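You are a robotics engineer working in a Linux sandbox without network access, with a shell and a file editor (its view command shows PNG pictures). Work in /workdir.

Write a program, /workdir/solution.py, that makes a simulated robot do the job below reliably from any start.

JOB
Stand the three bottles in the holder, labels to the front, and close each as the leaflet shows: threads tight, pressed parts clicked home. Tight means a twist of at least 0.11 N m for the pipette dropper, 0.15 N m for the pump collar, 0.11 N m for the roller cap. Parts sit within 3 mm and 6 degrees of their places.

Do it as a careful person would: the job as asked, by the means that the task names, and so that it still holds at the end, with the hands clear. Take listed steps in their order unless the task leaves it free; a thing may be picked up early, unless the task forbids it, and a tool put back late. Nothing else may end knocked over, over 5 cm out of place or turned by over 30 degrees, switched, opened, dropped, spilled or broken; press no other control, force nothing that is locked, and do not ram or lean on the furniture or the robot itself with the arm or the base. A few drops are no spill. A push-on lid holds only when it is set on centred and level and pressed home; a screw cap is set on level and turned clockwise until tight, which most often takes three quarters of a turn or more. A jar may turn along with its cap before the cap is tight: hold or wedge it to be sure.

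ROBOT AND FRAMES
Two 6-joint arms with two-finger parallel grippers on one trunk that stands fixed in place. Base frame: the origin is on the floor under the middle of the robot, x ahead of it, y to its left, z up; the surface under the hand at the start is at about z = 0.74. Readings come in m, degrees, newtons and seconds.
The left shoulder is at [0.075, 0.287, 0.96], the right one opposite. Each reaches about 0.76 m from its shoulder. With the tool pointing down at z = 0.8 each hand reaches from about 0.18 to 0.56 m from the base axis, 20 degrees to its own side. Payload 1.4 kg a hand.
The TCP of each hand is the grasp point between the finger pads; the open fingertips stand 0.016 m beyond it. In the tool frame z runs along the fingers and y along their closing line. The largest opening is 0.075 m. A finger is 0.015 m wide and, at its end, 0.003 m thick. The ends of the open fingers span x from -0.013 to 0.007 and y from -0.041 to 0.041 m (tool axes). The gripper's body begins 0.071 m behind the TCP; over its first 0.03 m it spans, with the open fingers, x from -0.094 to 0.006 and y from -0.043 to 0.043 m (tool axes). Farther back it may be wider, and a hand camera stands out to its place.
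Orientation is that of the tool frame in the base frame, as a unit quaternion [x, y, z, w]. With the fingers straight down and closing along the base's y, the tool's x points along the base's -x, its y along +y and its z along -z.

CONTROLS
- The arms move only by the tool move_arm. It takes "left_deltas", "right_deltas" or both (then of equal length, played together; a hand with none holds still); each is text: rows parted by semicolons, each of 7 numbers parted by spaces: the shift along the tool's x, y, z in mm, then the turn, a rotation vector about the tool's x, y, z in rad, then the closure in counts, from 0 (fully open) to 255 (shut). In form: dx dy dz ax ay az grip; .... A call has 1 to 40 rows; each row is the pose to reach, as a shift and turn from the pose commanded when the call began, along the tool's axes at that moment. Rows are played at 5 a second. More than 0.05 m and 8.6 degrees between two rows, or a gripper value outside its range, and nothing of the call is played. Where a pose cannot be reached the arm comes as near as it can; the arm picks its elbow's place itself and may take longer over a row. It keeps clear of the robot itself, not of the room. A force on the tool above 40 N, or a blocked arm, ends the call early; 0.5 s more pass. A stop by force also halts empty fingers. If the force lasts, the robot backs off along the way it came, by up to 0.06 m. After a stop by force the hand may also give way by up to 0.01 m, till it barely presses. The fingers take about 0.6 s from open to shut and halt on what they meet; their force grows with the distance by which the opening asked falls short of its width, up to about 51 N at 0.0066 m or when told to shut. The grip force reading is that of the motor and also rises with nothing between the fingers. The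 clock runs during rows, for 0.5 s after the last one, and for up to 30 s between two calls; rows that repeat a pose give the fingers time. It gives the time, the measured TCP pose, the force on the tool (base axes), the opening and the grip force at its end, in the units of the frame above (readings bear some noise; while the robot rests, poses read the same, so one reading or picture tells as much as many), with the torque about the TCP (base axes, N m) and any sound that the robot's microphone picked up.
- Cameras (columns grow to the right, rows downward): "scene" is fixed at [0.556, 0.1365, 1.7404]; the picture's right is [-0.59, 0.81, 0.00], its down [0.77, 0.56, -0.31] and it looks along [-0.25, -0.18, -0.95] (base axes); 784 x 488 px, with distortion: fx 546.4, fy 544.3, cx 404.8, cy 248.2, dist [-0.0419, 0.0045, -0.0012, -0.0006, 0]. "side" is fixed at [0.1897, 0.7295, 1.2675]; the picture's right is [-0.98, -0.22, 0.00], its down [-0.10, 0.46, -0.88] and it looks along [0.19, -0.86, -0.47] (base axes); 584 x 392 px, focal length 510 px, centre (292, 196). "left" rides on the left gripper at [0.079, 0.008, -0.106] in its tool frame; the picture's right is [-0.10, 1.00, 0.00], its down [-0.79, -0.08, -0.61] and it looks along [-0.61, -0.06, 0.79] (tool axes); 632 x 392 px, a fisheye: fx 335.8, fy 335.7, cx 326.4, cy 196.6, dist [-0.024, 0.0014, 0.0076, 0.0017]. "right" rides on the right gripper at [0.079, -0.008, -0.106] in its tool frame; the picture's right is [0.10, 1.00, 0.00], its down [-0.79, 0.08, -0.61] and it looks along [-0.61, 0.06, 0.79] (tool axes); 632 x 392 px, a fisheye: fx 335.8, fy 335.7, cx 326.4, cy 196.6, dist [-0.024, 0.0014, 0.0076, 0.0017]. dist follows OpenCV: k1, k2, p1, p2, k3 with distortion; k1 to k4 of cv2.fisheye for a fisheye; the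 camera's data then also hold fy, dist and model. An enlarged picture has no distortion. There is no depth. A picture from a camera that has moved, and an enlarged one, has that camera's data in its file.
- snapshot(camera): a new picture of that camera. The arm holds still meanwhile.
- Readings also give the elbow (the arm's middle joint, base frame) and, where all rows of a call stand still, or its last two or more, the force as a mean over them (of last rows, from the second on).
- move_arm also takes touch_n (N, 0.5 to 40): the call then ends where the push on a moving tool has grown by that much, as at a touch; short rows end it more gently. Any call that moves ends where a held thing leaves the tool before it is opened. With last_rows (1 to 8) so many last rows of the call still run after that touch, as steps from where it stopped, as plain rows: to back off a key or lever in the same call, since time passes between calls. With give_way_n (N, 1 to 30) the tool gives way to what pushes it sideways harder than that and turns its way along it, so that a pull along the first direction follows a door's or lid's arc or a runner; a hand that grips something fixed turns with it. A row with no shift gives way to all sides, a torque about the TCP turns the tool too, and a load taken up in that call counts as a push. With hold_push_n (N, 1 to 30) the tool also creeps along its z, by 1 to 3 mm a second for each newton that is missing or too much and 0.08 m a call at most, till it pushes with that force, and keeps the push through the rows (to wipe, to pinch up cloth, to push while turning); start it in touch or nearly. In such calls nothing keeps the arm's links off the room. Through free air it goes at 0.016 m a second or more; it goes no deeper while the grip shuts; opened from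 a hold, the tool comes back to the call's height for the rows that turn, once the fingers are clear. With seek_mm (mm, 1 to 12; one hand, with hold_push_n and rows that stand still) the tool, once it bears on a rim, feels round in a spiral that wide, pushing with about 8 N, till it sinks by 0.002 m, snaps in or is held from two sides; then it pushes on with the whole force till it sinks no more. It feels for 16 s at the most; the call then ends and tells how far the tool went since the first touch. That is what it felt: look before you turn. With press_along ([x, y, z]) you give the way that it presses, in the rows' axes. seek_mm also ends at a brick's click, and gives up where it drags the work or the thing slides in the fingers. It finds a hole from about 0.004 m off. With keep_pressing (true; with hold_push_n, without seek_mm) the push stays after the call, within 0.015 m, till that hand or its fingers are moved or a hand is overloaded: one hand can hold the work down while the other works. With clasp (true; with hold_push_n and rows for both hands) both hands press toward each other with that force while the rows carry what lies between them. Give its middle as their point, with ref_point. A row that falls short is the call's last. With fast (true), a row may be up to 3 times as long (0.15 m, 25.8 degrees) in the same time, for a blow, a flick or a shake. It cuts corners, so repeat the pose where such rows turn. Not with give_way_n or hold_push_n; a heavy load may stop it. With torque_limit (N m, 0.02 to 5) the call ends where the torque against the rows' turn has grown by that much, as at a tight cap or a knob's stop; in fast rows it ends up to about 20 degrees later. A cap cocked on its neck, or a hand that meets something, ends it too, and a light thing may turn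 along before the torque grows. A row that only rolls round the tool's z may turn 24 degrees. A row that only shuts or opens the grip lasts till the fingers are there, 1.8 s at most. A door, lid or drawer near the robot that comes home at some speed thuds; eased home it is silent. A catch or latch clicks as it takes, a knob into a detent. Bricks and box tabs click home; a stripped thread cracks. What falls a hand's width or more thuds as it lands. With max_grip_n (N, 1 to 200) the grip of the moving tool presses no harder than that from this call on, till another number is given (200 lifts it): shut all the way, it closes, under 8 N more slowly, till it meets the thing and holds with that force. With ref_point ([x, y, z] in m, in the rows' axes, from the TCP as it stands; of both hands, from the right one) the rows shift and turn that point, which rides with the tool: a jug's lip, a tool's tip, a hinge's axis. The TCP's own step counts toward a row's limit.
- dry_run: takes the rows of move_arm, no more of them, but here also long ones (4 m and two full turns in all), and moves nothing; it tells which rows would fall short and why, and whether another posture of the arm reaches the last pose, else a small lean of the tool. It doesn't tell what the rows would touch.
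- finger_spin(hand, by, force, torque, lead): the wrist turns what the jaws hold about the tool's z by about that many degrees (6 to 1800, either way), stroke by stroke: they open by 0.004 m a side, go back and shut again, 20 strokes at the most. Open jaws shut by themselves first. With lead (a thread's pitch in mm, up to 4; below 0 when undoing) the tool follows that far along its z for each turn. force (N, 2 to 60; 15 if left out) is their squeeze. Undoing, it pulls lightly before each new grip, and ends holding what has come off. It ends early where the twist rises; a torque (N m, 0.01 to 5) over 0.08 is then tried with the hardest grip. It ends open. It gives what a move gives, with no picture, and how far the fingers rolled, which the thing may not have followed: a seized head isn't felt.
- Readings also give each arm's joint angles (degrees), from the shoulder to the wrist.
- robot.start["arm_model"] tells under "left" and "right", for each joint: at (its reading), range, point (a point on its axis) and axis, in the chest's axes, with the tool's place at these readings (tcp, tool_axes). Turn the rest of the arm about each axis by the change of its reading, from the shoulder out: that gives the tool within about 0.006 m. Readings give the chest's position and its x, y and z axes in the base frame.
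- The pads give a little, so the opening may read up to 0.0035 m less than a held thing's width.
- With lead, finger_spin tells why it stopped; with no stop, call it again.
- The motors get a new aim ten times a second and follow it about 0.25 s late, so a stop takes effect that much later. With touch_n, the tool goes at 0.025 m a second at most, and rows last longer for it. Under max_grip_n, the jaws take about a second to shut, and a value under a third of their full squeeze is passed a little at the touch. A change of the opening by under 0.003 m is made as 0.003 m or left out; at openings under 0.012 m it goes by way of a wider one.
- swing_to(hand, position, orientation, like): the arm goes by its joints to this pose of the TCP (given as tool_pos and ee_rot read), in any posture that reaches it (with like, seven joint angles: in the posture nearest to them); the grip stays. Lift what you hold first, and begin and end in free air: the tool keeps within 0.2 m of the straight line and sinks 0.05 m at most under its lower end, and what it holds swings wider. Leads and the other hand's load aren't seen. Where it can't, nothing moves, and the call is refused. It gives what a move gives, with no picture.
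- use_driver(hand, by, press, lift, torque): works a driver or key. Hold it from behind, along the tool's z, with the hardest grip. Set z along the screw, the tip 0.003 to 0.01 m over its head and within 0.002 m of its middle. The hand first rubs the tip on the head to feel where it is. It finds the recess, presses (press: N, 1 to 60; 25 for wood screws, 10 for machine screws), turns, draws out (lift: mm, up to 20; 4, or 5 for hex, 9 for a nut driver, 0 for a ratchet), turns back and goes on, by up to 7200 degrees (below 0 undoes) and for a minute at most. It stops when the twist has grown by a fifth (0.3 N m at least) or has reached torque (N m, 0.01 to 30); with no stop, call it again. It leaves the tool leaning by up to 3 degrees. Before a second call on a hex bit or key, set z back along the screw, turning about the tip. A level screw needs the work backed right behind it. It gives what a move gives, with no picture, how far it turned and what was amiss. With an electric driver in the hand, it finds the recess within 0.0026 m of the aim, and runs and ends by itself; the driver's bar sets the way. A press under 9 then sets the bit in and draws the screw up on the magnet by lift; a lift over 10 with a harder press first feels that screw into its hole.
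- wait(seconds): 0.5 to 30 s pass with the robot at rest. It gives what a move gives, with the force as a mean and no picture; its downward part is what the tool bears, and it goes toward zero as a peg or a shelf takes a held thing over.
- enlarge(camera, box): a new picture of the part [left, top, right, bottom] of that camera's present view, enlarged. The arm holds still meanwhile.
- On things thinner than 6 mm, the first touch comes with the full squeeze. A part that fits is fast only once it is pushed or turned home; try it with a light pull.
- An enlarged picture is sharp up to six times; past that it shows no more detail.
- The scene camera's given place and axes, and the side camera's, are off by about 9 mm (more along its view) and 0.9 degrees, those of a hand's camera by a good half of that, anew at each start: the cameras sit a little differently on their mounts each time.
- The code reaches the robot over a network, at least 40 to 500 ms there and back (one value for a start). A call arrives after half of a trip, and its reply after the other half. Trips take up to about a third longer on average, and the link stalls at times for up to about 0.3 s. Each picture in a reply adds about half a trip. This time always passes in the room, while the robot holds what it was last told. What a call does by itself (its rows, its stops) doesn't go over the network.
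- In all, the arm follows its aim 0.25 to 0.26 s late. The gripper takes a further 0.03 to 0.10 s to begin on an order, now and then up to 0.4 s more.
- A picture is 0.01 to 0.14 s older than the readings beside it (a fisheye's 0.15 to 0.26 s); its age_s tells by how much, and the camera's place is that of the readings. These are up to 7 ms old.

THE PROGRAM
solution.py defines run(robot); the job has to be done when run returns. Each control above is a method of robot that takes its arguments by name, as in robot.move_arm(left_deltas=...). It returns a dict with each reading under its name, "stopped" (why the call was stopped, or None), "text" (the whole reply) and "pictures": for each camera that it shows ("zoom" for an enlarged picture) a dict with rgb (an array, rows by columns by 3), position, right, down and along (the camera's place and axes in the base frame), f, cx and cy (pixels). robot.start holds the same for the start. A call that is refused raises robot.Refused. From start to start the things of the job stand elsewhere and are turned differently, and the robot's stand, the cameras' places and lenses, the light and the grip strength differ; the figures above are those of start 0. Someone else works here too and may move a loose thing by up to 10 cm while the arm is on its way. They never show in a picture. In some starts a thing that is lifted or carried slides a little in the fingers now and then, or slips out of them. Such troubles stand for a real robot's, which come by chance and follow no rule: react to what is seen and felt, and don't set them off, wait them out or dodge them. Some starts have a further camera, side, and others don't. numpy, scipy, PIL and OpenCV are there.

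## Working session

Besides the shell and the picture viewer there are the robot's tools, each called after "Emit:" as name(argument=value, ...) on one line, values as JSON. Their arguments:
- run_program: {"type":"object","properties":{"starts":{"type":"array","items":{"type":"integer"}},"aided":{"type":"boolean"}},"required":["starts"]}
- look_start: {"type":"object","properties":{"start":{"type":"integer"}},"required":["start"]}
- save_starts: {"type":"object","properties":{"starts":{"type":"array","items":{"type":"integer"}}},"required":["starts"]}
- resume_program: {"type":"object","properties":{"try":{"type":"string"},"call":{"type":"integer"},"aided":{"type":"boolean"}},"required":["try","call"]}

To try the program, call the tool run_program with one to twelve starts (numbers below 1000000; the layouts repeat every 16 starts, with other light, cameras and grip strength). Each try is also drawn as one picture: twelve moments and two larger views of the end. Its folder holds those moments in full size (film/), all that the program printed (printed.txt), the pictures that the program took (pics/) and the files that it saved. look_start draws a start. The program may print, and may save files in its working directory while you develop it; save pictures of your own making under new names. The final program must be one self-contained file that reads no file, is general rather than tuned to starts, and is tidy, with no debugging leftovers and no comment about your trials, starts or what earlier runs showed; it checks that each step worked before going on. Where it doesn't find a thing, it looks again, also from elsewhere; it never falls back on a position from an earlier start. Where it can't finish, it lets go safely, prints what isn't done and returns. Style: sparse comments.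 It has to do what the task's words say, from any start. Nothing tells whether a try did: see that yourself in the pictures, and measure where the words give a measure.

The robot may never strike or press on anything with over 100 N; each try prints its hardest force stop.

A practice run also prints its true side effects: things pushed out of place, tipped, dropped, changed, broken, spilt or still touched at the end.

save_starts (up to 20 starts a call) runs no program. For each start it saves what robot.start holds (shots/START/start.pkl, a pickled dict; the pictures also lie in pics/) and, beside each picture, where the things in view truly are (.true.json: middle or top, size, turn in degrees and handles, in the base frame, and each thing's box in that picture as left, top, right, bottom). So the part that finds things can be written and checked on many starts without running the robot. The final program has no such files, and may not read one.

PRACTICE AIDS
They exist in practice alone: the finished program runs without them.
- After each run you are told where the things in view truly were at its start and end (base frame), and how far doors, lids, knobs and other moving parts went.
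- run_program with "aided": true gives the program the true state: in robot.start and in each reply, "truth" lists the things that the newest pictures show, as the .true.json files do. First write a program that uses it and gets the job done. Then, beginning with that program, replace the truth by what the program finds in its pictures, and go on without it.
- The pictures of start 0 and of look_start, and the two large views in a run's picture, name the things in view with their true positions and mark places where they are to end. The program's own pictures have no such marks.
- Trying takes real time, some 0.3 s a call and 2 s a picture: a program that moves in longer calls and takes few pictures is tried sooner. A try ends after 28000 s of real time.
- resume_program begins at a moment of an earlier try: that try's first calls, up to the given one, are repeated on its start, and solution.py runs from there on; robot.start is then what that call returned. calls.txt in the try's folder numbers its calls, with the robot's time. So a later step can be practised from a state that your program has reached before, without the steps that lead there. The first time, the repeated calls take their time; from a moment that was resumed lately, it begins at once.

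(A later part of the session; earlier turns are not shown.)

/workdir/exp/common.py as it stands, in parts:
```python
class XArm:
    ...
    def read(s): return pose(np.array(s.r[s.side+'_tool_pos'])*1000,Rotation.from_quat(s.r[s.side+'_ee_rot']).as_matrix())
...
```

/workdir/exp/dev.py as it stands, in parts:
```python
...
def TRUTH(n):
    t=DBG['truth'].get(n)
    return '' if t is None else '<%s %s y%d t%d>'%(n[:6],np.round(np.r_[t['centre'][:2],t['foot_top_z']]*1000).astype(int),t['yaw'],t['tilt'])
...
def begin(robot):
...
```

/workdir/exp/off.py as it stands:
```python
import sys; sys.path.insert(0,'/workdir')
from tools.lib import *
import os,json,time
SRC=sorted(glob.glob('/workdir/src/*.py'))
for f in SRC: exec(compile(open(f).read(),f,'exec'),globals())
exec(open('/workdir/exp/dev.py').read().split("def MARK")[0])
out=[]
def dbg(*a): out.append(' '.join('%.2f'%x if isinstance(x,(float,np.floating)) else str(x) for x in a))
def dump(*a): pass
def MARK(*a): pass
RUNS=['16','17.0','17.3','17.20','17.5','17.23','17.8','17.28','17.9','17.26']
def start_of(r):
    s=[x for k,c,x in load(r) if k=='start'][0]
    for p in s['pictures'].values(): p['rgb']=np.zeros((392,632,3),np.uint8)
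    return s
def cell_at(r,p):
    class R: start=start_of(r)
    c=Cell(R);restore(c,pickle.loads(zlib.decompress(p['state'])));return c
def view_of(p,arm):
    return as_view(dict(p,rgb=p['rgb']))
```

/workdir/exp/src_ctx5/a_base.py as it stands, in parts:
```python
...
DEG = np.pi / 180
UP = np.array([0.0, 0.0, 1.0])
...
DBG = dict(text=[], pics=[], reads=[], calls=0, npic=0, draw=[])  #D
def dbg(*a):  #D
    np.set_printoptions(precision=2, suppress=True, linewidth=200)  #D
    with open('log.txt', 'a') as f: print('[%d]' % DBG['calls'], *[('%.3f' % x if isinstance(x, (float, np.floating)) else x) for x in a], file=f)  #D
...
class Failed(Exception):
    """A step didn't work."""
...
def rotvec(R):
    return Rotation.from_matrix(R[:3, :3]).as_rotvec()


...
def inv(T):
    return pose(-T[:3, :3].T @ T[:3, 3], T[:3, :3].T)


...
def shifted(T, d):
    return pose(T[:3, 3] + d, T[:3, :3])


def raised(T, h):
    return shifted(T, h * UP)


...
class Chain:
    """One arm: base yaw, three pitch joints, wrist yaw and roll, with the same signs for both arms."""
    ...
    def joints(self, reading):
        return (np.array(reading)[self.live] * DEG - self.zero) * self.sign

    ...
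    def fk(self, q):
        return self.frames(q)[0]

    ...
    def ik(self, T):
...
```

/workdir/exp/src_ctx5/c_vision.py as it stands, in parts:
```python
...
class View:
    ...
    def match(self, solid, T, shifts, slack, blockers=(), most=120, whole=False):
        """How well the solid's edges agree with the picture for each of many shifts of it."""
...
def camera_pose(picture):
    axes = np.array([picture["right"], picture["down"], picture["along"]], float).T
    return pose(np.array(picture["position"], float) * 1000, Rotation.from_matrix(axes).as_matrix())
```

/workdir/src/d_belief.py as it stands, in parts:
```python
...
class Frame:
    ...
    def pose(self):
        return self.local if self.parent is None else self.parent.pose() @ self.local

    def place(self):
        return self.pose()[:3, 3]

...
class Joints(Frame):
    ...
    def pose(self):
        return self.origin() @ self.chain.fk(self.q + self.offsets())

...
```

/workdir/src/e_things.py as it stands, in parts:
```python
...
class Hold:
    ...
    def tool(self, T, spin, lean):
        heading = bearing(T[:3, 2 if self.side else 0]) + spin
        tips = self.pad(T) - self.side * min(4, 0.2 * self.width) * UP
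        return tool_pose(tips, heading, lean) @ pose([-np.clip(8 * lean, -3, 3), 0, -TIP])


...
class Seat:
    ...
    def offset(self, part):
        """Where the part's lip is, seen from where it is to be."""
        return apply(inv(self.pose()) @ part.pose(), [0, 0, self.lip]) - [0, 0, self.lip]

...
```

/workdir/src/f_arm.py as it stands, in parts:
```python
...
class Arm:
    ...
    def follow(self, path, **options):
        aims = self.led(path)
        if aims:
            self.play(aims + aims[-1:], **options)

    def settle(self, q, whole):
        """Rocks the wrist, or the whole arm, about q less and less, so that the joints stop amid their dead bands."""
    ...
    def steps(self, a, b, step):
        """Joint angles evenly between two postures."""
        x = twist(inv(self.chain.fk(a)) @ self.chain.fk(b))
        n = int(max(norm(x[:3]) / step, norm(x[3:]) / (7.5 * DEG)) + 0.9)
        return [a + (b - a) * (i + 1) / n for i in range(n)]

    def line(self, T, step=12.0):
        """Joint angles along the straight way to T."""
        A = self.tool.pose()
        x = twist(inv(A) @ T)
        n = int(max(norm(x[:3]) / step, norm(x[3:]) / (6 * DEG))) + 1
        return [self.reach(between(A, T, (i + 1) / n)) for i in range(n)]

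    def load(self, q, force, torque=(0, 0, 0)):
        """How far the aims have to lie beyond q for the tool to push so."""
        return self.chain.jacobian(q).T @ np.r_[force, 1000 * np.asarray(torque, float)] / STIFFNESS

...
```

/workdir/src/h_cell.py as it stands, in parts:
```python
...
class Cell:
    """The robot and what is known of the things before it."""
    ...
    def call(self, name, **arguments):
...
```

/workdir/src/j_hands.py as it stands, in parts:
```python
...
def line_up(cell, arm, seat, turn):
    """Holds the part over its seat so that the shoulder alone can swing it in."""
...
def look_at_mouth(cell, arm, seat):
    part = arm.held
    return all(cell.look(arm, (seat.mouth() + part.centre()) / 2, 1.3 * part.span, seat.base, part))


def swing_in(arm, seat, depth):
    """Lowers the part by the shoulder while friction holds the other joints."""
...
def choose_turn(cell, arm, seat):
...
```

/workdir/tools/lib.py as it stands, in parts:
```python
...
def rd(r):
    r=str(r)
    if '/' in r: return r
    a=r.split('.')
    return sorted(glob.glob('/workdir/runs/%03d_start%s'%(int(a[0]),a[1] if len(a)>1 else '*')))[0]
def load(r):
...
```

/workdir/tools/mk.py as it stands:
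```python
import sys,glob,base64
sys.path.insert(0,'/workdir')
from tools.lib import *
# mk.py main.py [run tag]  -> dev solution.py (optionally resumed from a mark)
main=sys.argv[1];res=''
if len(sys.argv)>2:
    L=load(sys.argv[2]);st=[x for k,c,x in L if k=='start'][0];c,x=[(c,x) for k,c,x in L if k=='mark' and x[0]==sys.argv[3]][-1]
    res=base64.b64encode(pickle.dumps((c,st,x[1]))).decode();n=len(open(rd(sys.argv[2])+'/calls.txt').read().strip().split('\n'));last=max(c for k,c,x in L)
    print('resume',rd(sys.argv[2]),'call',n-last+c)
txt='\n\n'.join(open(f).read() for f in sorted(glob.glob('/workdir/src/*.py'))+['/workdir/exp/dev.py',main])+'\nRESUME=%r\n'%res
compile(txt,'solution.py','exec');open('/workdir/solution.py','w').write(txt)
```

```bash
cd /workdir && cat > tools/l.sh <<'EOF'
#!/bin/bash
# l.sh RUN.START from to [grep -v pattern] [width]
d=$(printf "runs/%03d_start%s" ${1%.*} ${1#*.})
awk -v a=$2 -v b=$3 '{ if (match($0,/^\[[0-9]+\]/)) n=substr($0,2,RLENGTH-2)+0; if(n>=a&&n<=b) print }' /workdir/$d/log.txt | grep -vE "${4:-ZZZ}" | sed -E 's/  +/ /g; s/\[ /[/g; s/ \]/]/g; s/ bottle//g; s/surprise/s/; s/ size -?[0-9.]+%//' | cut -c1-${5:-190}
EOF
chmod +x tools/l.sh; tools/l.sh 19.35 30 104 " pic "
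```

```text
[30] fit holder sup 0.73 weak 0.32 n 157 s 2.0 [3.66 1.65 -3.25 0.75 -0.29 0.65]
[30] fit rack sup 0.89 weak 0.74 n 227 s 2.6 [1.28 4.01 -2.11 0.3 -0.15 0.29]
[30] NOT SEEN white tray sup 0.53 weak 0.46 n 13 s 1.6 [-0.34 -0.34 -0.44 0.21 0.02 -0.16]
[30] fit wiper sup 0.56 weak 0.45 n 63 s 1.5 [-0.91 0.31 1.14 0.05 -0.04 -0.02]
[30] fit collar sup 0.71 weak 0.55 n 91 s 1.3 [-0.13 0.6 0.4 -0.05 0.08 -0.02]
[30] fit button sup 0.74 weak 0.57 n 52 s 0.4 [-0.14 0.1 0.24 0.02 -0.06 -0.01]
[30] fit ball sup 0.66 weak 0.54 n 65 s 1.5 [-0.6 0.57 0.62 0.03 -0.04 -0.01]
[30] guesses True [('grey tray', 0.95, [531.0, -386.0])]
[30] rivals [('grey tray', 0.95)]
[30] fit grey tray sup 0.95 weak 0.55 n 192 s 4.3 [3.38 -2.6 -17.25 0.04 0.03 -0.02]
[30] FOUND grey tray [528.03 -388.33 749.74] [-0. -0. 1.] 
[30] ===== work t=60 real 186
[30] ===== brown t=60 real 186
[33] fit brown sup 0.66 weak 0.42 n 312 s 2.0 [1.61 0.11 2.04 0.18 0.2 0.02]
[33] label brown {2: 0.013, 3: 0.151}
[33] PLAN direct brown 2.869 here 0.838 there 0.443
[33] PLAN brown 2.869 left h 66 lean 40.000 spin 100.000 via None
[35] fit brown sup 0.78 weak 0.58 n 281 s 2.3 [1.93 1.7 1.06 0.89 -0.22 0.14]
[35] close in [12.97 -2.33 20.92] 24.416
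[37] settle True [0.02 -0.24 -0.83 0.43 0.2 -0.09]
[38] fit brown sup 0.78 weak 0.64 n 451 s 1.4 [-1.01 0.52 1.43 0.15 -0.01 0.21]
[38] close in [5.56 2.11 3.03] 5.916
[39] settle True [-0.05 0.74 -1.21 -0.27 0.06 -0.01]
[40] fit brown sup 0.67 weak 0.51 n 438 s 2.2 [0.29 0.74 1. 0.16 0.15 0.3]
[40] close in [2.93 2.66 -1.88] 0.451
[41] gripped 17.000
[43] fit brown sup 0.77 weak 0.61 n 416 s 1.9 [-0.99 0.8 0.07 -0.31 0.8 2.22]
[43] ===== held brown t=87 real 252
[43] turn 0.000 cost 0.062 rise 0.000
[45] fit brown sup 0.76 weak 0.57 n 420 s 0.4 [-0.05 -0.03 0.07 0.07 0.09 -0.02]
[46] fit holder sup 0.76 weak 0.53 n 519 s 3.3 [-3.24 4.4 4.41 1.21 0.4 -0.47]
[46] ===== over brown t=92 real 266
[46] turn 0.000 cost 0.071 rise 0.000
[48] fit holder SLIP sup 0.78 weak 0.53 n 482 s 1.5 [-5.61 1.65 1.78 0.79 0.38 0.18]
[48] fit brown sup 0.76 weak 0.58 n 323 s 0.3 [-0.02 0.06 -0. 0.01 0.01 -0.01]
[48] line up [-6.24 0.97 0.] gap 5.520 tilt [-0.94 0. -0.44] <brown [550 -50 782 856] y-154 t1> <holder [493 -75 740 776] y-154 t0>
[49] settle False [0.01 0.22 0.31 0.65 -0.12 -0.04]
[50] fit holder sup 0.78 weak 0.51 n 474 s 2.0 [3.13 -0.57 -0.44 -0.11 -0.35 -0.23]
[50] fit brown sup 0.75 weak 0.52 n 324 s 0.6 [0. 0.04 0.04 0.05 -0.03 0.03]
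[50] line up [-0.94 1.96 0.] gap 4.061 tilt [-0.67 0.84 0.01] <brown [551 -48 778 853] y-154 t1> <holder [493 -75 740 776] y-154 t0>
[51] settle True [-0.02 0.02 1.37 0.02 0.06 -0.04]
[52] fit holder sup 0.81 weak 0.54 n 419 s 3.1 [0.31 4.03 3.1 0.58 0.16 -0.27]
[52] fit brown sup 0.75 weak 0.55 n 323 s 0.8 [0.03 0.04 0.05 -0.01 -0.02 0.04]
[52] line up [-5.37 5.42 -0.] gap 0.083 tilt [-1.33 0.43 -0.04] <brown [547 -45 777 851] y-154 t1> <holder [493 -75 740 776] y-154 t0>
[53] settle True [0.08 0.26 -0.38 0.85 0.07 -0.09]
[54] fit holder sup 0.77 weak 0.54 n 508 s 0.9 [-0.02 1.23 0.93 0.24 0.08 -0.12]
[54] fit brown sup 0.75 weak 0.39 n 323 s 0.9 [0.09 0.03 0.02 -0.01 -0.06 0.]
[54] line up [-2.05 2.54 0.] gap 9.647 tilt [0.27 1.15 -0.18] <brown [552 -48 785 860] y-154 t1> <holder [493 -75 740 776] y-154 t0>
[55] settle False [0.15 0.34 -0.56 0.67 0.12 -0.04]
[56] fit holder sup 0.76 weak 0.51 n 506 s 1.0 [-0.58 0.93 0.85 0.22 0.08 -0.02]
[56] fit brown sup 0.73 weak 0.28 n 323 s 0.9 [0.09 0.02 0.01 -0.02 -0.04 -0.02]
[56] line up [-1.06 1.95 -0.] gap 10.195 tilt [0.5 1.2 -0.23] <brown [553 -49 786 861] y-154 t1> <holder [493 -75 740 776] y-154 t0>
[57] settle False [0.05 0.41 -0.64 0.29 0.29 -0.04]
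[58] fit holder sup 0.76 weak 0.51 n 508 s 0.7 [0.04 0.99 0.57 0.2 0.03 -0.1]
[58] fit brown sup 0.74 weak 0.28 n 322 s 0.9 [0.1 0. -0. -0.03 -0.04 -0.01]
[58] line up [0.81 1.27 0.] gap 10.846 tilt [0.76 1.5 -0.15] <brown [555 -49 786 862] y-154 t1> <holder [493 -75 740 776] y-154 t0>
[59] swung in [-2.26 0.59 20.22] entry 22.000 [-2.5 1.5 2.7] lag [-0.05 1.58 0.27 0.11 0.14 0.02]
[60] fit holder sup 0.80 weak 0.52 n 477 s 0.5 [-0.26 -0.03 -0.26 0.01 0.02 -0.01]
[60] fit brown sup 0.74 weak 0.48 n 313 s 0.9 [0.05 0.05 0.04 0.03 -0.03 0.02]
[60] seen [-1.3 0.1 20.64] <brown [553 -49 775 849] y-154 t1> <holder [493 -75 740 776] y-154 t0>
[60] resting [-1.35 -0.34 21.02]
[60] turn 0.000 cost 0.070 rise 0.000
[62] settle True [-0.02 0.31 0.42 0.35 0.08 -0.01]
[63] fit holder sup 0.79 weak 0.57 n 463 s 2.2 [-2.24 1.57 2.19 0.39 0.17 0.12]
[63] fit brown sup 0.74 weak 0.52 n 322 s 0.6 [0.04 0.03 0.03 0.02 -0.01 0.]
[63] line up [-5.17 1.13 0.] gap 2.688 tilt [-0.13 -0.27 -0.23] <brown [548 -49 779 853] y-154 t1> <holder [493 -75 740 776] y-154 t0>
[64] settle True [0.15 0.04 1.34 -0.39 -0.16 -0.02]
[65] fit holder sup 0.80 weak 0.56 n 449 s 1.4 [-1.36 1.36 1.26 0.33 0.13 -0.03]
[65] fit brown sup 0.75 weak 0.52 n 322 s 0.9 [0.06 0.05 0.06 0.03 -0.03 0.]
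[65] line up [-3.6 2.45 0.] gap 2.717 tilt [0.16 0.37 0.05] <brown [549 -48 779 853] y-154 t0> <holder [493 -75 740 776] y-154 t0>
[66] settle True [0.09 0.37 -0.15 0.21 0.07 0.01]
[67] fit holder sup 0.76 weak 0.53 n 509 s 1.1 [-0.37 0.47 1.08 0.2 0.04 -0.04]
[67] fit brown sup 0.73 weak 0.22 n 321 s 0.9 [0.09 -0. -0.01 -0.03 -0.04 -0.03]
[67] line up [-0.21 1.15 0.] gap 7.526 tilt [1.08 1.09 0.17] <brown [553 -49 783 858] y-154 t1> <holder [493 -75 740 776] y-154 t0>
[68] settle False [-0.04 0.51 -0.87 0.38 0.14 -0.02]
[69] fit holder sup 0.75 weak 0.49 n 504 s 0.9 [0.35 1.13 0.55 0.21 0.01 -0.17]
[69] fit brown sup 0.73 weak 0.24 n 318 s 0.8 [0.08 -0. -0.01 -0.02 -0.03 -0.02]
[69] line up [0.75 0.5 -0.] gap 7.989 tilt [1.14 1.24 0.21] <brown [554 -50 783 859] y-154 t2> <holder [493 -75 740 776] y-154 t0>
[70] settle False [-0.01 0.31 -0.51 0.03 0.09 0.03]
[71] fit holder sup 0.76 weak 0.57 n 505 s 1.1 [0.81 0.94 0.49 0.14 -0.01 -0.17]
[71] fit brown sup 0.73 weak 0.28 n 318 s 0.8 [0.08 -0.01 -0.01 -0.02 -0.03 -0.02]
[71] line up [1.14 0.32 0.] gap 8.264 tilt [1.21 1.37 0.25] <brown [554 -50 783 859] y-154 t2> <holder [493 -75 740 776] y-154 t0>
[72] settle False [0.08 0.19 -0.12 -0.56 0.05 0.02]
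[73] fit holder sup 0.76 weak 0.54 n 506 s 0.7 [0.21 0.54 0.44 0.14 0.03 -0.08]
[73] fit brown sup 0.72 weak 0.23 n 314 s 0.7 [0.06 -0.02 -0.02 -0.01 -0.04 -0.01]
[73] line up [2.1 -0.34 0.] gap 8.285 tilt [1.5 1.49 0.25] <brown [555 -51 783 859] y-154 t2> <holder [493 -75 740 776] y-154 t0>
[74] swung in [-0.9 0.77 19.69] entry 22.000 [-7.2 3.1 0.5] lag [-0.01 1.84 -0.14 -0.07 0.14 -0.04]
[75] fit holder SLIP sup 0.79 weak 0.50 n 471 s 0.9 [0.34 0.67 -2.61 -0.1 0.03 0.06]
[75] fit brown sup 0.72 weak 0.44 n 311 s 0.9 [0.06 0.05 0.04 0.04 -0.01 -0.02]
[75] seen [-0.51 -0.27 21.04] <brown [552 -49 772 847] y-154 t1> <holder [493 -75 740 776] y-154 t0>
[75] resting [-0.53 -0.51 21.25]
[75] turn 0.000 cost 0.068 rise 0.000
[77] fit holder SLIP sup 0.80 weak 0.51 n 447 s 1.1 [-0.25 1.22 4.35 0.26 0.04 -0.06]
[77] fit brown sup 0.77 weak 0.59 n 321 s 1.2 [0.05 0.08 0.07 0.07 -0. -0.02]
[77] line up [-2.22 1.5 0.] gap 1.301 tilt [-0.11 0.27 0.03] <brown [550 -48 778 853] y-154 t0> <holder [493 -75 740 776] y-154 t0>
[78] settle True [0.23 0.48 -0.22 0.28 -0.08 -0.03]
[79] fit holder sup 0.77 weak 0.52 n 497 s 1.8 [-2.14 0.42 0.47 0.23 0.22 0.13]
[79] fit brown sup 0.72 weak 0.26 n 322 s 0.7 [0.05 -0.03 -0.03 -0.01 -0.03 -0.04]
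[79] line up [-2.01 1.29 -0.] gap 7.755 tilt [0.51 0.53 0.] <brown [552 -50 783 858] y-154 t1> <holder [493 -75 740 776] y-154 t0>
[80] settle False [-0.01 0.33 -0.52 0.36 -0.07 -0.]
[81] fit holder sup 0.75 weak 0.51 n 509 s 0.7 [0.53 0.45 0.1 0.13 -0.03 -0.15]
[81] fit brown sup 0.75 weak 0.37 n 320 s 1.1 [0.05 -0.06 -0.06 -0.03 -0.04 -0.04]
[81] line up [-0.49 0.17 -0.] gap 8.807 tilt [0.76 0.85 0.04] <brown [553 -51 784 859] y-154 t1> <holder [493 -75 740 776] y-154 t0>
[82] swung in [0.56 -0.79 20.71] entry 22.000 [1.5 -0.5 2.5] lag [-0.02 2. -0.24 0.01 0.03 -0.02]
[83] fit holder sup 0.80 weak 0.51 n 445 s 1.1 [0.63 -0.46 -0.34 -0.03 -0.02 -0.03]
[83] fit brown sup 0.76 weak 0.54 n 318 s 1.1 [0.01 0.07 0.06 0.06 -0. -0.03]
[83] seen [0.8 -1.08 21.43] <brown [551 -49 775 849] y-154 t0> <holder [493 -75 740 776] y-154 t0>
[83] resting [0.79 -1.16 21.5]
[83] turn 0.000 cost 0.067 rise 0.000
[85] settle True [-0. -0.31 0.13 -0.1 0.1 0.01]
[86] fit holder sup 0.75 weak 0.50 n 505 s 2.4 [-3.33 1.55 1.9 0.37 0.27 0.26]
[86] fit brown sup 0.76 weak 0.38 n 324 s 0.9 [0.04 -0.04 -0.06 -0.02 -0.02 -0.05]
[86] line up [-3. -0.42 -0.] gap 11.800 tilt [0.96 0.25 -0.39] <brown [552 -52 787 862] y-154 t1> <holder [493 -75 740 776] y-154 t0>
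[87] settle False [0.01 0.11 -0.1 -0.16 -0.36 0.02]
[88] fit holder sup 0.76 weak 0.53 n 508 s 0.7 [0.49 -0.03 0.14 0.08 -0.06 -0.11]
[88] fit brown sup 0.74 weak 0.24 n 320 s 0.5 [0.03 -0. -0. 0.02 -0.03 -0.04]
[88] line up [-0.28 -1.28 0.] gap 13.460 tilt [1.41 0.88 -0.17] <brown [555 -53 788 864] y-154 t2> <holder [493 -75 740 776] y-154 t0>
[89] settle False [0.03 0.33 -0.45 -0.5 0.12 0.04]
[90] fit holder sup 0.77 weak 0.57 n 508 s 0.6 [0.43 0.56 0.25 0.11 -0.01 -0.08]
[90] fit brown sup 0.75 weak 0.34 n 317 s 0.5 [0.02 0.01 0.01 0.03 -0.02 -0.03]
[90] line up [2.86 -0.98 -0.] gap 13.987 tilt [1.6 1.48 0.16] <brown [557 -52 789 865] y-154 t2> <holder [493 -75 740 776] y-154 t0>
[91] settle False [-0.03 0.35 -0.02 -0.2 0.11 -0.04]
[92] fit holder sup 0.77 weak 0.51 n 506 s 1.4 [0.75 1.47 0.7 0.2 -0. -0.15]
[92] fit brown sup 0.75 weak 0.37 n 320 s 0.8 [0.03 -0.04 -0.05 -0.02 -0.03 -0.04]
[92] line up [0.17 0.83 0.] gap 9.590 tilt [0.8 1.09 0.17] <brown [554 -50 785 860] y-154 t1> <holder [493 -75 740 776] y-154 t0>
[93] settle False [0.09 0.1 -0.06 -0.01 0.07 -0.03]
[94] fit holder sup 0.75 weak 0.50 n 506 s 0.6 [0.19 0.18 0.2 0.04 0.04 -0.05]
[94] fit brown sup 0.74 weak 0.36 n 320 s 0.9 [0.03 -0.04 -0.05 -0.01 -0.03 -0.05]
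[94] line up [0.15 0.79 0.] gap 9.858 tilt [0.93 1.09 0.09] <brown [554 -50 785 860] y-154 t2> <holder [493 -75 740 776] y-154 t0>
[95] swung in [-0.03 -1.45 21.06] entry 22.000 [0.5 -1.5 3.] lag [-0.03 2.06 -0.26 -0.1 0.06 0.]
[96] fit holder sup 0.80 weak 0.56 n 450 s 0.6 [0.35 -0.25 -0.4 -0.04 -0.02 -0.02]
[96] fit brown sup 0.71 weak 0.27 n 321 s 0.6 [0.02 -0.02 -0.03 0.03 0. -0.03]
[96] seen [0.34 -1.75 22.07] <brown [551 -49 776 850] y-154 t1> <holder [493 -75 740 776] y-154 t0>
[96] resting [0.36 -1.65 21.97]
[96] turn 0.000 cost 0.067 rise 0.000
[98] settle True [0.02 0.25 0.02 0.17 -0.06 0.01]
[99] fit holder sup 0.76 weak 0.55 n 483 s 1.5 [-0.11 1.78 1.99 0.33 0.06 -0.06]
[99] fit brown sup 0.72 weak 0.29 n 321 s 0.6 [0.02 -0.01 -0.02 0.02 -0.01 -0.05]
[99] line up [-2.23 1.51 0.] gap 6.247 tilt [0.16 0.5 -0.] <brown [552 -49 782 856] y-154 t1> <holder [493 -75 740 776] y-154 t0>
[100] settle False [0.14 0.25 -0.27 0.11 -0.01 -0.01]
[101] fit holder sup 0.75 weak 0.54 n 510 s 0.7 [-0.32 -0.5 -0.27 -0.02 0.03 0.04]
[101] fit brown sup 0.74 weak 0.41 n 320 s 1.0 [0.03 -0.05 -0.06 -0.01 -0.03 -0.06]
[101] line up [-0.02 0.22 -0.] gap 7.560 tilt [0.71 0.82 -0.01] <brown [554 -51 783 858] y-154 t1> <holder [493 -75 740 776] y-154 t0>
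[102] swung in [-0.47 -0.11 20.36] entry 22.000 [-3. 2. 3.2] lag [-0.07 1.8 0.02 -0.01 0.14 0.07]
[103] fit holder sup 0.81 weak 0.52 n 441 s 1.5 [-0.41 0.38 -0.71 0.04 0.04 0.02]
[103] fit brown sup 0.73 weak 0.45 n 312 s 0.4 [0.01 0. 0. 0.04 -0. -0.02]
[103] seen [0.92 -0.99 21.2] <brown [551 -50 775 849] y-154 t1> <holder [493 -75 740 776] y-154 t0>
[103] resting [0.9 -1.12 21.31]
[103] TROUBLE the brown doesn't go in
```

```bash
cd /workdir && cat > tools/mv.py <<'EOF'
import sys; sys.path.insert(0,'/workdir')
from tools.lib import *
D=np.pi/180
for k,c,x in load(sys.argv[1]):
    if k=='move' and int(sys.argv[2])<=c<=int(sys.argv[3]):
        side,rows,q,F,Tq,w,opt,st=x
        print(c,side[0],len(rows),'q',q/D,'lag',(rows[-1]-q)/D,'F',F,'w %.0f'%w,'fast'*bool(opt.get('fast')),(st or'')[:40])
EOF
python3 tools/mv.py 19.35 35 75; python3 - <<'EOF'
import sys; sys.path.insert(0,'/workdir')
exec(open('/workdir/exp/off.py').read())
s=start_of('19.35');c=Chain(s['arm_model']['left'],np.array(s['chest position']));print(c.low/DEG,c.high/DEG);print(c.points);print(c.rest)
EOF
```

```text
36 l 4 q [-26.78  62.69 -39.67 -52.87  23.82  26.29] lag [-0.09  1.21  1.22 -1.54  0.83  0.54] F [ 1.3 -0.9  2.6] w 30  
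37 l 22 q [-26.76  62.59 -40.5  -52.39  23.69  26.2 ] lag [-0.02  0.04  0.63 -0.43 -0.2   0.09] F [ 6.6 -4.4  1.5] w 30 fast 
39 l 22 q [-26.83  63.84 -41.78 -52.15  23.81  26.22] lag [ 0.05 -0.8   1.43  0.01 -0.17  0.01] F [-3.2  2.6 -0.7] w 30 fast 
41 l 3 q [-26.8   63.91 -41.98 -51.96  24.39  26.1 ] lag [-0.05 -0.33  0.03 -0.21 -0.54  0.13] F [-5.8  3.6 -0.1] w 17  
42 l 3 q [-26.72  64.35 -45.3  -48.09  24.41  26.11] lag [-0.08 -2.72  0.19 -0.27 -0.02 -0.01] F [-1.2  1.2 -4.3] w 17  
44 l 18 q [-32.51  61.19 -47.1  -47.02 -15.19 -23.64] lag [-0.18  0.07  0.21 -1.02 -0.62 -0.27] F [-13.7   8.2  -2.6] w 17  
47 l 2 q [-32.04  60.07 -42.82 -51.43 -15.92 -24.27] lag [ 0.3  -2.61  2.15 -3.01 -0.87 -0.2 ] F [12.5 -8.4 -0.3] w 17  
49 l 16 q [-32.09  60.01 -42.06 -52.26 -15.31 -24.3 ] lag [-0.01 -0.42 -0.51 -0.65  0.12  0.04] F [ 9.3 -5.6  0.3] w 17 fast 
51 l 22 q [-32.17  59.22 -40.22 -52.82 -15.41 -24.3 ] lag [ 0.02 -0.49 -0.73 -0.11 -0.21  0.04] F [-9.3  6.3 -2.6] w 17 fast 
53 l 22 q [-32.17  58.39 -39.92 -53.91 -15.62 -24.42] lag [-0.08 -0.75  0.6  -0.96 -0.26  0.09] F [ 0.   0.4 -1.3] w 17 fast 
55 l 16 q [-32.09  58.39 -39.88 -54.17 -15.59 -24.41] lag [-0.15 -0.54  0.36 -1.06 -0.05  0.04] F [ 0.4 -0.9 -1.1] w 17 fast 
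57 l 16 q [-32.15  58.46 -40.02 -54.51 -15.42 -24.41] lag [-0.05 -0.61  0.44 -1.09 -0.29  0.04] F [-4.7  3.2 -0.8] w 17 fast 
59 l 6 q [-32.2   59.64 -39.81 -54.88 -15.41 -24.38] lag [-0.05  1.58  0.27  0.11  0.14  0.02] F [-2.5  1.5  2.7] w 17  
61 l 4 q [-31.98  59.61 -40.6  -53.51 -15.8  -23.78] lag [ 0.25 -2.28 -1.44  0.76 -0.83  0.59] F [-2.1  0.6 -5. ] w 17  
62 l 22 q [-32.    59.21 -40.18 -53.59 -16.12 -23.79] lag [ 0.02 -0.95  0.03 -0.88 -0.31  0.01] F [-3.7  2.2 -2.1] w 17 fast 
64 l 22 q [-31.94  58.33 -38.29 -55.23 -15.72 -23.81] lag [-0.15 -0.87 -1.15 -0.34 -0.12  0.02] F [-5.5  1.8 -3.1] w 17 fast 
66 l 22 q [-31.95  57.81 -37.89 -56.19 -15.53 -23.83] lag [-0.09 -1.22 -0.07 -0.71 -0.25 -0.01] F [ 2.4 -2.1 -2. ] w 17 fast 
68 l 16 q [-32.06  57.99 -38.2  -56.21 -15.5  -23.85] lag [ 0.04 -0.71  0.67 -1.35 -0.31  0.02] F [-5.9  1.4 -2.5] w 17 fast 
70 l 16 q [-32.13  57.98 -38.21 -56.29 -15.5  -23.82] lag [ 0.01 -0.51  0.31 -1.23 -0.34 -0.03] F [-3.5  2.  -1.6] w 17 fast 
72 l 16 q [-32.15  57.79 -37.68 -56.97 -15.5  -23.82] lag [-0.08 -0.39 -0.08 -0.66 -0.36 -0.02] F [ 4.8 -2.9 -0.3] w 17 fast 
74 l 5 q [-32.22  58.51 -37.17 -57.08 -15.49 -23.79] lag [-0.01  1.84 -0.14 -0.07  0.14 -0.04] F [-7.2  3.1  0.5] w 17  
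[-173.  -88.  -88. -178.  -88. -118.] [148. 118.  85.  -2.  88. 118.]
[[  60.1   299.9   919.  ]
 [  80.11  299.92  959.9 ]
 [  80.05  299.85 1223.9 ]
 [ 325.13  299.85 1283.87]
 [ 364.62  299.89 1209.87]
 [ 325.09  299.9  1174.56]]
[[  -1.      0.      0.    281.09]
 [   0.      1.      0.    299.87]
 [   0.      0.     -1.   1043.65]
 [   0.      0.      0.      1.  ]]
```

```bash
cd /workdir && cat > tools/ins.py <<'EOF'
# per insertion: arm posture, line-up counts, landings
import sys,re; sys.path.insert(0,'/workdir')
from tools.lib import *
D=np.pi/180
for r in sys.argv[1:]:
    M={c:x for k,c,x in load(r) if k=='move'};cur=None;out=[]
    for l in open(rd(r)+'/log.txt'):
        m=re.match(r'\[(\d+)\]',l)
        if not m: continue
        c=int(m.group(1))
        if '===== over' in l: cur=[l.split('over ')[1].split()[0],c,'',None];out.append(cur)
        elif cur and ' line up' in l: cur[2]+='.'
        elif cur and ' swung in' in l: cur[2]+='v';cur[3]=M[c][2]/D,M[c][0][0]
        elif cur and ' resting' in l: cur[2]+='R'
        elif cur and ' seek' in l: cur[2]+='s'
        elif cur and 'TROUBLE' in l: cur[2]+='!';cur=None
        elif cur and '  left ' in l: cur=None
    print(r,' | '.join('%s@%d %s %s'%(n,c,'' if q is None else '%s%d'%(q[1],q[0][2]),s) for n,c,s,q in out))
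EOF
python3 tools/ins.py 19.32 19.35 19.36 19.39 19.45 19.47
```

```text
19.32 brown@46 l-31 ...v | green@70 l-27 ......v | blue@102 l-34 ....v | wiper@148 r0 .....v | dropper@184 r-16 ....v | pump@252 r-7 ..v | collar@276 r20 ..v | button@332 r-2 .....vR...v | c@379 l-35 ....v | ball@410 r34 ...v | cap@440 r33 ....v
19.35 brown@46 l-39 ......vR......vR...vR.....vR..vR! | brown@128 l-34 ....v | green@159 l-32 ......v | blue@191 l-41 ....v | wiper@225 r-49 ...vR......vR...vR......vR.vR! | wiper@300 r-30 ....v!
19.36 brown@44 r-14 .....v | green@92 r-7 .....v | blue@137 r-35 ....v | wiper@168 r1 ......v | dropper@206 r-10 ....v | pump@268 r-11 ...v | collar@294 r-19 ...v | button@390 r-37 ....vR......vR...vR...v | c@451 r16 ...v! | ball@497 r-47 ......v | cap@536 r-32 ....v
19.39 brown@45 l-24 ......v | green@75 l-45 ...vR......vR.....vR...v | blue@141 r-19 ....v | wiper@189 r13 ....v | dropper@239 r-5 ..v | pump@306 r-24 ...v | collar@332 r5 .....v | button@394 r-20 ...v | c@425 r0 .v | ball@453 r-3 ......v | cap@487 r-22 ..vR.....!
19.45 brown@42 l-20 ....v | green@68 l-41 ..v | blue@92 l-45 ...v | wiper@119 r14 ...v | dropper@146 r-4 .v | pump@201 r-24 ...v | collar@227 r7 ......v | button@297 r-16 .....v | c@333 l-28 ....v | ball@366 r0 ...v | cap@398 r-2 ..v
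19.47 brown@43 l-28 ...v | green@67 l-41 ....v | blue@95 l-42 ....v | pump@228 r-33 .v | collar@252 r-41 .....v! | button@338 r-28 ......vR....vR....vR...vR...vR! | c@440 l-39 .....vR....vR....v | ball@499 r-33 ...vR......vR....vR...vR.vR!
```

```bash
cd /workdir && cat > exp/s1.py <<'EOF'
def seek(cell,arm,mm,push,rows=3):
    down=arm.tool.pose()[:3,:3].T@-UP
    q0=arm.q;t0=DBG['clock'];T0=arm.tool.place()
    r=cell.call('move_arm',**{arm.side+'_deltas':'; '.join(['0 0 0 0 0 0 255']*rows)},hold_push_n=push,seek_mm=mm,press_along=[float(x) for x in down])
    arm.aim=None
    dbg(' seek','t',DBG['clock']-t0,'dq',(arm.q-q0)/DEG,'dp',arm.tool.place()-T0,arm.force,r['stopped'])
def run(robot):
    c=begin(robot);DBG['keep']=False
    arm=[a for a in c.arms if a.held][0];part=arm.held;seat=c.seats[part.name];home=seat.local.copy()
    def trial(bias):
        seat.local=shifted(home,[*bias,0]);seat.play=1.2
        turn,rise=choose_turn(c,arm,seat);c.clicked=False
        line_up(c,arm,seat,turn);swing_in(arm,seat,7);seat.local=home;look_at_mouth(c,arm,seat)
        dbg(' seen',bias,seat.offset(part),TRUTH(part.name),TRUTH(seat.base.name))
        if seat.offset(part)[2]>seat.caught:
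            seek(c,arm,MM,PUSH);look_at_mouth(c,arm,seat)
            dbg(' after',seat.offset(part),TRUTH(part.name),TRUTH(seat.base.name))
        if c.clicked: raise Failed('clicked')
        arm.follow(arm.line(raised(arm.tool.pose(),seat.entry+10-seat.offset(part)[2]),6));look_at_mouth(c,arm,seat)
    steps(c,*[(str(b),lambda b=b:trial(b)) for b in BIAS])
MM,PUSH=4,6
BIAS=[(2,0),(0,2.5),(-2,-2),(0,-3),(3,2)]
EOF
python3 tools/mk.py exp/s1.py 19.35 "over brown bottle"; grep -n "over brown" runs/019_start35/log.txt; sed -n 40,50p runs/019_start35/calls.txt | cut -c1-120
```

```text
resume /workdir/runs/019_start35 call 128
137:[46] ===== over brown bottle t=92 real 266
310:[128] ===== over brown bottle t=236 real 636
40 83.8 s enlarge
41 85.7 s move_arm
42 86.8 s move_arm
43 86.9 s enlarge
44 91.9 s move_arm
45 91.9 s enlarge
46 92.2 s enlarge
47 93.4 s move_arm
48 93.5 s enlarge
49 97.8 s move_arm
50 97.9 s enlarge
```

```bash
cd /workdir && python3 - <<'EOF'
import sys; sys.path.insert(0,'/workdir')
from tools.ed import *
sub('tools/mk.py',"if k=='mark' and x[0]==sys.argv[3]]","if k=='mark' and (x[0]==sys.argv[3] or str(c)==sys.argv[3])]")
EOF
python3 tools/mk.py exp/s1.py 19.35 46
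```

```text
resume /workdir/runs/019_start35 call 46
```

Emit:
resume_program(try="runs/019_start35", call=46, aided=true)

```text
start 35: the program ran to its end; ended at 236 s after 53 calls; force stops 0; side effects: dropper bottle is still touched; picture: runs/020_start35/film.png
truly, at the start (base frame, m): capping holder middle [0.493, -0.075, 0.758], turned -154.0 degrees; dropper show bottle middle [0.609, 0.079, 0.781], turned -88.0 degrees; spray show bottle middle [0.536, 0.16, 0.781], turned -88.0 degrees; roller show bottle middle [0.611, 0.163, 0.781], turned -88.0 degrees; spray pump middle [0.605, -0.407, 0.789], turned -88.0 degrees; neck wiper middle [0.535, -0.323, 0.75], turned -88.0 degrees; pipette dropper middle [0.605, -0.28, 0.754], turned 151.0 degrees; pump collar middle [0.538, -0.423, 0.751], turned -88.0 degrees; spray button middle [0.464, -0.375, 0.751], turned -88.0 degrees; spray cover middle [0.469, 0.158, 0.767], turned -88.0 degrees; roller ball middle [0.537, -0.373, 0.755], turned -88.0 degrees; roller cap middle [0.494, 0.075, 0.759], turned -88.0 degrees; closure tray middle [0.532, -0.373, 0.774], turned -88.0 degrees; show bottle tray middle [0.543, 0.119, 0.745], turned -88.0 degrees
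truly, at the end (base frame, m): capping holder middle [0.493, -0.075, 0.758], turned -154.0 degrees; dropper show bottle middle [0.549, -0.043, 0.814], turned -157.0 degrees; spray show bottle middle [0.536, 0.16, 0.781], turned -88.0 degrees; roller show bottle middle [0.611, 0.163, 0.781], turned -88.0 degrees; spray pump middle [0.605, -0.407, 0.789], turned -88.0 degrees; neck wiper middle [0.535, -0.323, 0.75], turned -88.0 degrees; pipette dropper middle [0.605, -0.28, 0.754], turned 151.0 degrees; pump collar middle [0.538, -0.423, 0.751], turned -88.0 degrees; spray button middle [0.464, -0.375, 0.751], turned -88.0 degrees; spray cover middle [0.469, 0.158, 0.767], turned -88.0 degrees; roller ball middle [0.537, -0.373, 0.755], turned -88.0 degrees; roller cap middle [0.494, 0.075, 0.759], turned -88.0 degrees; show bottle tray middle [0.543, 0.119, 0.745], turned -88.0 degrees; closure tray middle [0.532, -0.373, 0.774], turned -88.0 degrees; show bottle leaflet middle [0.854, -0.229, 0.873], turned -78.0 degrees; face cloth middle [0.696, 0.366, 0.758], its own corners [[0.794, 0.454, 0.756], [0.605, 0.455, 0.747], [0.596, 0.303, 0.747], [0.794, 0.276, 0.751]], 39% lying open
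FAILED (3, 2) Failed("the brown bottle can't go to its seat the way it is held")
```

```bash
cd /workdir && tools/l.sh 20.35 0 100 " pic | fit |settle|line up|turn" 260; grep "===== end" runs/020_start35/log.txt
```

```text
[0] ===== (2, 0) t=0 real 0
[8] swung in [-0.61 -0.78 21.22] entry 22.000 [-3.6 3.3 2.9] lag [-0.06 1.67 0.42 -0.33 0.07 0.03]
[9] seen (2, 0) [2.2 -1.17 21.7] <brown [550 -50 776 850] y-154 t0> <holder [493 -75 740 776] y-154 t0>
[10] TEXT ['the left tool went since the first touch: [-0.0004, -0.0004, -0.0003]']
[10] seek t 19.700 dq [0.25 -3.35 15.16 -17.92 -0.81 0.65] dp [3.49 -1.85 -22.37] [-11.4 8. 7.4] None
[11] after [0.13 1.97 -0.42] <brown [552 -51 754 829] y-155 t1> <holder [493 -75 740 776] y-154 t0>
[14] ===== (0, 2.5) t=135 real 105
[26] swung in [0.06 -2.07 14.34] entry 22.000 [-1.2 2. 1.6] lag [-0.02 1.16 0.14 -0.12 0.03 -0.]
[27] seen (0, 2.5) [-0.07 0.72 18.94] <brown [551 -50 768 843] y-153 t1> <holder [493 -75 740 776] y-154 t0>
[29] ===== (-2, -2) t=163 real 170
[35] swung in [0.49 1.22 20.33] entry 22.000 [-1.1 0.9 3.] lag [-0.03 1.76 0.11 -0.14 0.11 -0.04]
[36] seen (-2, -2) [-1.1 -1.32 21.29] <brown [553 -48 775 850] y-154 t2> <holder [493 -75 740 776] y-154 t0>
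[37] TEXT ['the left tool went since the first touch: [-0.0014, -0.0003, -0.0015]']
[37] seek t 19.700 dq [0.91 -1.65 16.02 -23.99 -3.02 0.66] dp [1.67 0.19 -23.72] [-8. 1.8 8.3] None
[38] after [-0.4 2.51 0.4] <brown [552 -50 754 829] y-155 t1> <holder [493 -75 740 776] y-154 t0>
[41] ===== (0, -3) t=200 real 258
[47] swung in [0.37 -0.42 21.51] entry 22.000 [-6.7 3.9 4.6] lag [-0.03 1.92 0.07 -0.15 0.14 -0.]
[48] seen (0, -3) [0.43 -3.86 22.57] <brown [549 -46 776 851] y-154 t2> <holder [493 -75 740 776] y-154 t0>
[49] TEXT ['the left tool went since the first touch: [0.0025, -0.0026, -0.0047]', 'stops so far: 1', 'stopped in row 3 (left hand): the arm was blocked; the commanded pose is now the measured one']
[49] seek t 18.700 dq [1.18 1.31 10.92 -25.34 -4.22 0.24] dp [6.9 -3.95 -5.35] [1. -0.5 -0.9] stopped in row 3 (left hand): the arm was blocked; the commanded pose is now the measured one
[50] after [-0.54 -13.11 21.22] <brown [551 -45 772 851] y-157 t12> <holder [493 -75 740 776] y-154 t0>
[51] TEXT ['stops so far: 1']
[52] TEXT ['stops so far: 1']
[53] ===== (3, 2) t=236 real 349
[53] FAILED Traceback (most recent call last):
 File "solution.py", line 2225, in steps
 try: f()
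 ~^^
 File "solution.py", line 2250, in <lambda>
 steps(c,*[(str(b),lambda b=b:trial(b)) for b in BIAS])
 ~~~~~^^^
 File "solution.py", line 2242, in trial
 ~~~~~~~~~~~^^^^^^^^^^^^
 raise Failed("the %s can't go to its seat the way it is held" % arm.held.name)
<run_path>.Failed: the brown can't go to its seat the way it is held

[53] ===== end t=236 real 349
[53] ===== end t=236 real 349
```

```bash
cd /workdir && cat > /tmp/c1.py <<'EOF'
exec(open('/workdir/exp/off.py').read())
r=sys.argv[1];s=start_of(r)
class R: start=s
c=Cell(R);last={}
print(s['pictures']['left']['position'],s['pictures']['left']['right'],s['left_tool_pos'],s['left_ee_rot'],s['left_joint angles'])
n=0
for k,cc,x in load(r):
    if k=='move': last[x[0]]=(cc,x[2])
    if k=='pic':
        for a in c.arms:
            if a.side in last and last[a.side][0]==x['at']-1:
                q=last[a.side][1];T=camera_pose(x)@inv(a.mount);F=a.chain.fk(q);n+=1
                if n%int(sys.argv[2])==0: print(x['at'],a.side,'q2 %.0f'%(q[2]/DEG),'dp',T[:3,3]-F[:3,3],'dr',rotvec(T@inv(F))/DEG,'dq',(a.chain.ik(T)-q)/DEG)
print(x['position'],x['right'])
EOF
OMP_NUM_THREADS=1 python3 /tmp/c1.py 19.35 6
```

```text
[0.19 0.46 1.13] [0.09 1.   0.01] [0.2692, 0.4556, 1.0187] [-0.003, 1.0, 0.007, 0.0] [-31.2, 5.7, 0.0, 89.8, 84.1, 90.7, -30.8]
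127 left q2 -37 dp [-0.52 -0.26  0.65] dr [-0.01 -0.1  -0.05] dq [-0.06 -0.24  0.32 -0.16  0.04 -0.01]
[ 0.49 -0.15  0.91] [-0.86  0.5  -0.05]
```

```bash
cd /workdir && sed -i "s/last\[a.side\]\[0\]==x\['at'\]-1/last[a.side][0]>=x['at']-1 and norm(camera_pose(x)[:3,3]-(a.chain.fk(last[a.side][1])@a.mount)[:3,3])<9/" /tmp/c1.py && python3 - <<'EOF'
s=open('/tmp/c1.py').read()
s=s.replace("    if k=='move': last[x[0]]=(cc,x[2])","    if k=='move': last[x[0]]=(cc,x[2]);allm[cc]=x").replace("n=0\n","n=0;allm={}\n")
s=s.replace("for k,cc,x in load(r):","L=sorted(load(r),key=lambda e:e[2]['at'] if e[0]=='pic' else e[1])\nfor k,cc,x in L:")
open('/tmp/c1.py','w').write(s)
EOF
OMP_NUM_THREADS=1 python3 /tmp/c1.py 19.35 5
```

```text
[0.19 0.46 1.13] [0.09 1.   0.01] [0.2692, 0.4556, 1.0187] [-0.003, 1.0, 0.007, 0.0] [-31.2, 5.7, 0.0, 89.8, 84.1, 90.7, -30.8]
18 right q2 -26 dp [-0.54  0.15  0.62] dr [-0.05  0.02 -0.03] dq [ 0.06 -0.05 -0.08  0.17 -0.05 -0.08]
35 left q2 -42 dp [-0.01  0.11  0.19] dr [ 0.03 -0.01  0.05] dq [-0.   -0.01 -0.03  0.06  0.06  0.04]
48 left q2 -43 dp [-0.38 -0.12  0.41] dr [ 0.   -0.12  0.01] dq [-0.05 -0.28  0.45 -0.28  0.09  0.02]
58 left q2 -40 dp [-1.3   0.07  0.11] dr [ 0.1  -0.02  0.03] dq [-0.1  -0.39  0.68 -0.27  0.15  0.05]
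69 left q2 -38 dp [-0.85  0.21  0.38] dr [ 0.08 -0.04  0.02] dq [-0.06 -0.32  0.49 -0.17  0.12  0.01]
79 left q2 -40 dp [-1.15  0.16  0.31] dr [ 0.09  0.02 -0.  ] dq [-0.07 -0.34  0.52 -0.13  0.09  0.02]
90 left q2 -40 dp [-1.19 -0.04  0.21] dr [ 0.06 -0.01 -0.06] dq [-0.08 -0.34  0.57 -0.2   0.06 -0.02]
101 left q2 -40 dp [-1.19  0.04  0.36] dr [ 0.1  -0.05 -0.03] dq [-0.09 -0.38  0.6  -0.21  0.12 -0.01]
119 left q2 -19 dp [-0.3  -0.33  0.04] dr [ 0.06  0.   -0.04] dq [-0.06 -0.03  0.03  0.03  0.06 -0.01]
133 left q2 -35 dp [-1.15 -0.24  0.26] dr [ 0.09 -0.01 -0.04] dq [-0.11 -0.24  0.36 -0.08  0.11  0.01]
146 left q2 -4 dp [ 0.16 -0.13  0.12] dr [-0.02 -0.02  0.05] dq [-0.01  0.01 -0.05  0.04  0.02  0.06]
158 left q2 -37 dp [-0.92 -0.19  0.24] dr [ 0.02 -0.07 -0.07] dq [-0.1  -0.27  0.44 -0.21  0.07 -0.01]
169 left q2 -32 dp [-1.21  0.12  0.27] dr [ 0.11  0.02 -0.03] dq [-0.09 -0.24  0.33 -0.01  0.1   0.01]
183 left q2 -45 dp [-0.36 -0.36  0.23] dr [ 0.03 -0.01 -0.04] dq [-0.05 -0.14  0.21 -0.07  0.03 -0.  ]
195 left q2 -41 dp [-1.24  0.39  0.34] dr [ 0.08 -0.07 -0.04] dq [-0.1  -0.45  0.74 -0.29  0.12  0.01]
209 right q2 -1 dp [0.56 0.03 0.47] dr [-0.02 -0.13 -0.02] dq [ 0.01 -0.05 -0.01 -0.07 -0.03 -0.02]
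222 right q2 1 dp [-0.07 -0.05  0.65] dr [ 0.06 -0.   -0.06] dq [-0.03 -0.1  -0.    0.1   0.05 -0.05]
233 right q2 -42 dp [0.41 0.13 0.44] dr [ 0.05 -0.06 -0.1 ] dq [-0.01  0.03 -0.14  0.04 -0.03 -0.08]
243 right q2 -45 dp [0.14 0.2  0.43] dr [ 0.02 -0.07 -0.02] dq [ 0.02 -0.04 -0.01 -0.02 -0.03 -0.03]
253 right q2 -49 dp [0.25 0.01 0.53] dr [ 0.03 -0.06 -0.03] dq [-0.01 -0.02 -0.08  0.03 -0.01 -0.02]
263 right q2 -52 dp [0.   0.18 0.76] dr [ 0.   -0.05 -0.02] dq [ 0.02 -0.02 -0.14  0.12 -0.04 -0.03]
273 right q2 -49 dp [-0.36  0.15  0.16] dr [-0.01 -0.01 -0.01] dq [ 0.03 -0.13  0.21 -0.08 -0.03 -0.04]
292 right q2 22 dp [ 0.1  -0.12  0.5 ] dr [ 0.01 -0.02 -0.02] dq [-0.02 -0.08 -0.02  0.08  0.02 -0.  ]
304 right q2 -31 dp [-0.2   0.47  0.83] dr [ 0.01 -0.    0.01] dq [ 0.05 -0.04 -0.12  0.15 -0.01 -0.04]
326 right q2 -37 dp [-0.22  0.42  0.69] dr [ 0.08 -0.05  0.1 ] dq [ 0.03 -0.13  0.09 -0.04  0.07  0.05]
350 right q2 -35 dp [-0.22  0.88  0.92] dr [ 0.11 -0.16 -0.02] dq [ 0.09 -0.24  0.27 -0.25 -0.01 -0.11]
363 right q2 -32 dp [-0.48  0.43  0.67] dr [ 0.   -0.02 -0.07] dq [ 0.07 -0.16  0.14 -0.03 -0.07 -0.12]
379 right q2 -34 dp [-0.38  0.21  0.67] dr [ 0.01 -0.06 -0.07] dq [ 0.05 -0.21  0.24 -0.12 -0.06 -0.1 ]Traceback (most recent call last):
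  File "/tmp/c1.py", line 15, in <module>
    print(x['position'],x['right'])
          ~^^^^^^^^^^^^
TypeError: tuple indices must be integers or slices, not str
```

```bash
cd /workdir && cat > exp/s2.py <<'EOF'
def run(robot):
    c=begin(robot);DBG['keep']=False
    arm=[a for a in c.arms if a.held][0]
    raw={}
    _n=arm.note
    def note(r): raw['r']=r;_n(r)
    arm.note=note
    def show(tag):
        r=raw['r'];dbg(tag,'t',r['clock'],'q',arm.q/DEG,'raw',arm.chain.joints(r[arm.side+'_joint angles'])/DEG,'pos',np.array(r[arm.side+'_tool_pos'])*1000,'fk',arm.chain.fk(arm.q)[:3,3])
    def pic():
        r=c.call('enlarge',camera=arm.side,box=[250,150,380,230]);T=camera_pose(r['pictures']['zoom'])@inv(arm.mount);dbg('   pic pos',T[:3,3],r['pictures']['zoom'].get('age_s'))
    def trial(whole):
        arm.settle(q0,whole);show('settled');pic()
        for _ in range(3): c.call('wait',seconds=0.5);show(' wait')
        pic()
    q0=arm.q.copy()
    steps(c,*[(str(b),lambda b=b:trial(b)) for b in (True,False,False,True)])
EOF
python3 tools/mk.py exp/s2.py 19.35 46
```

```text
resume /workdir/runs/019_start35 call 46
```

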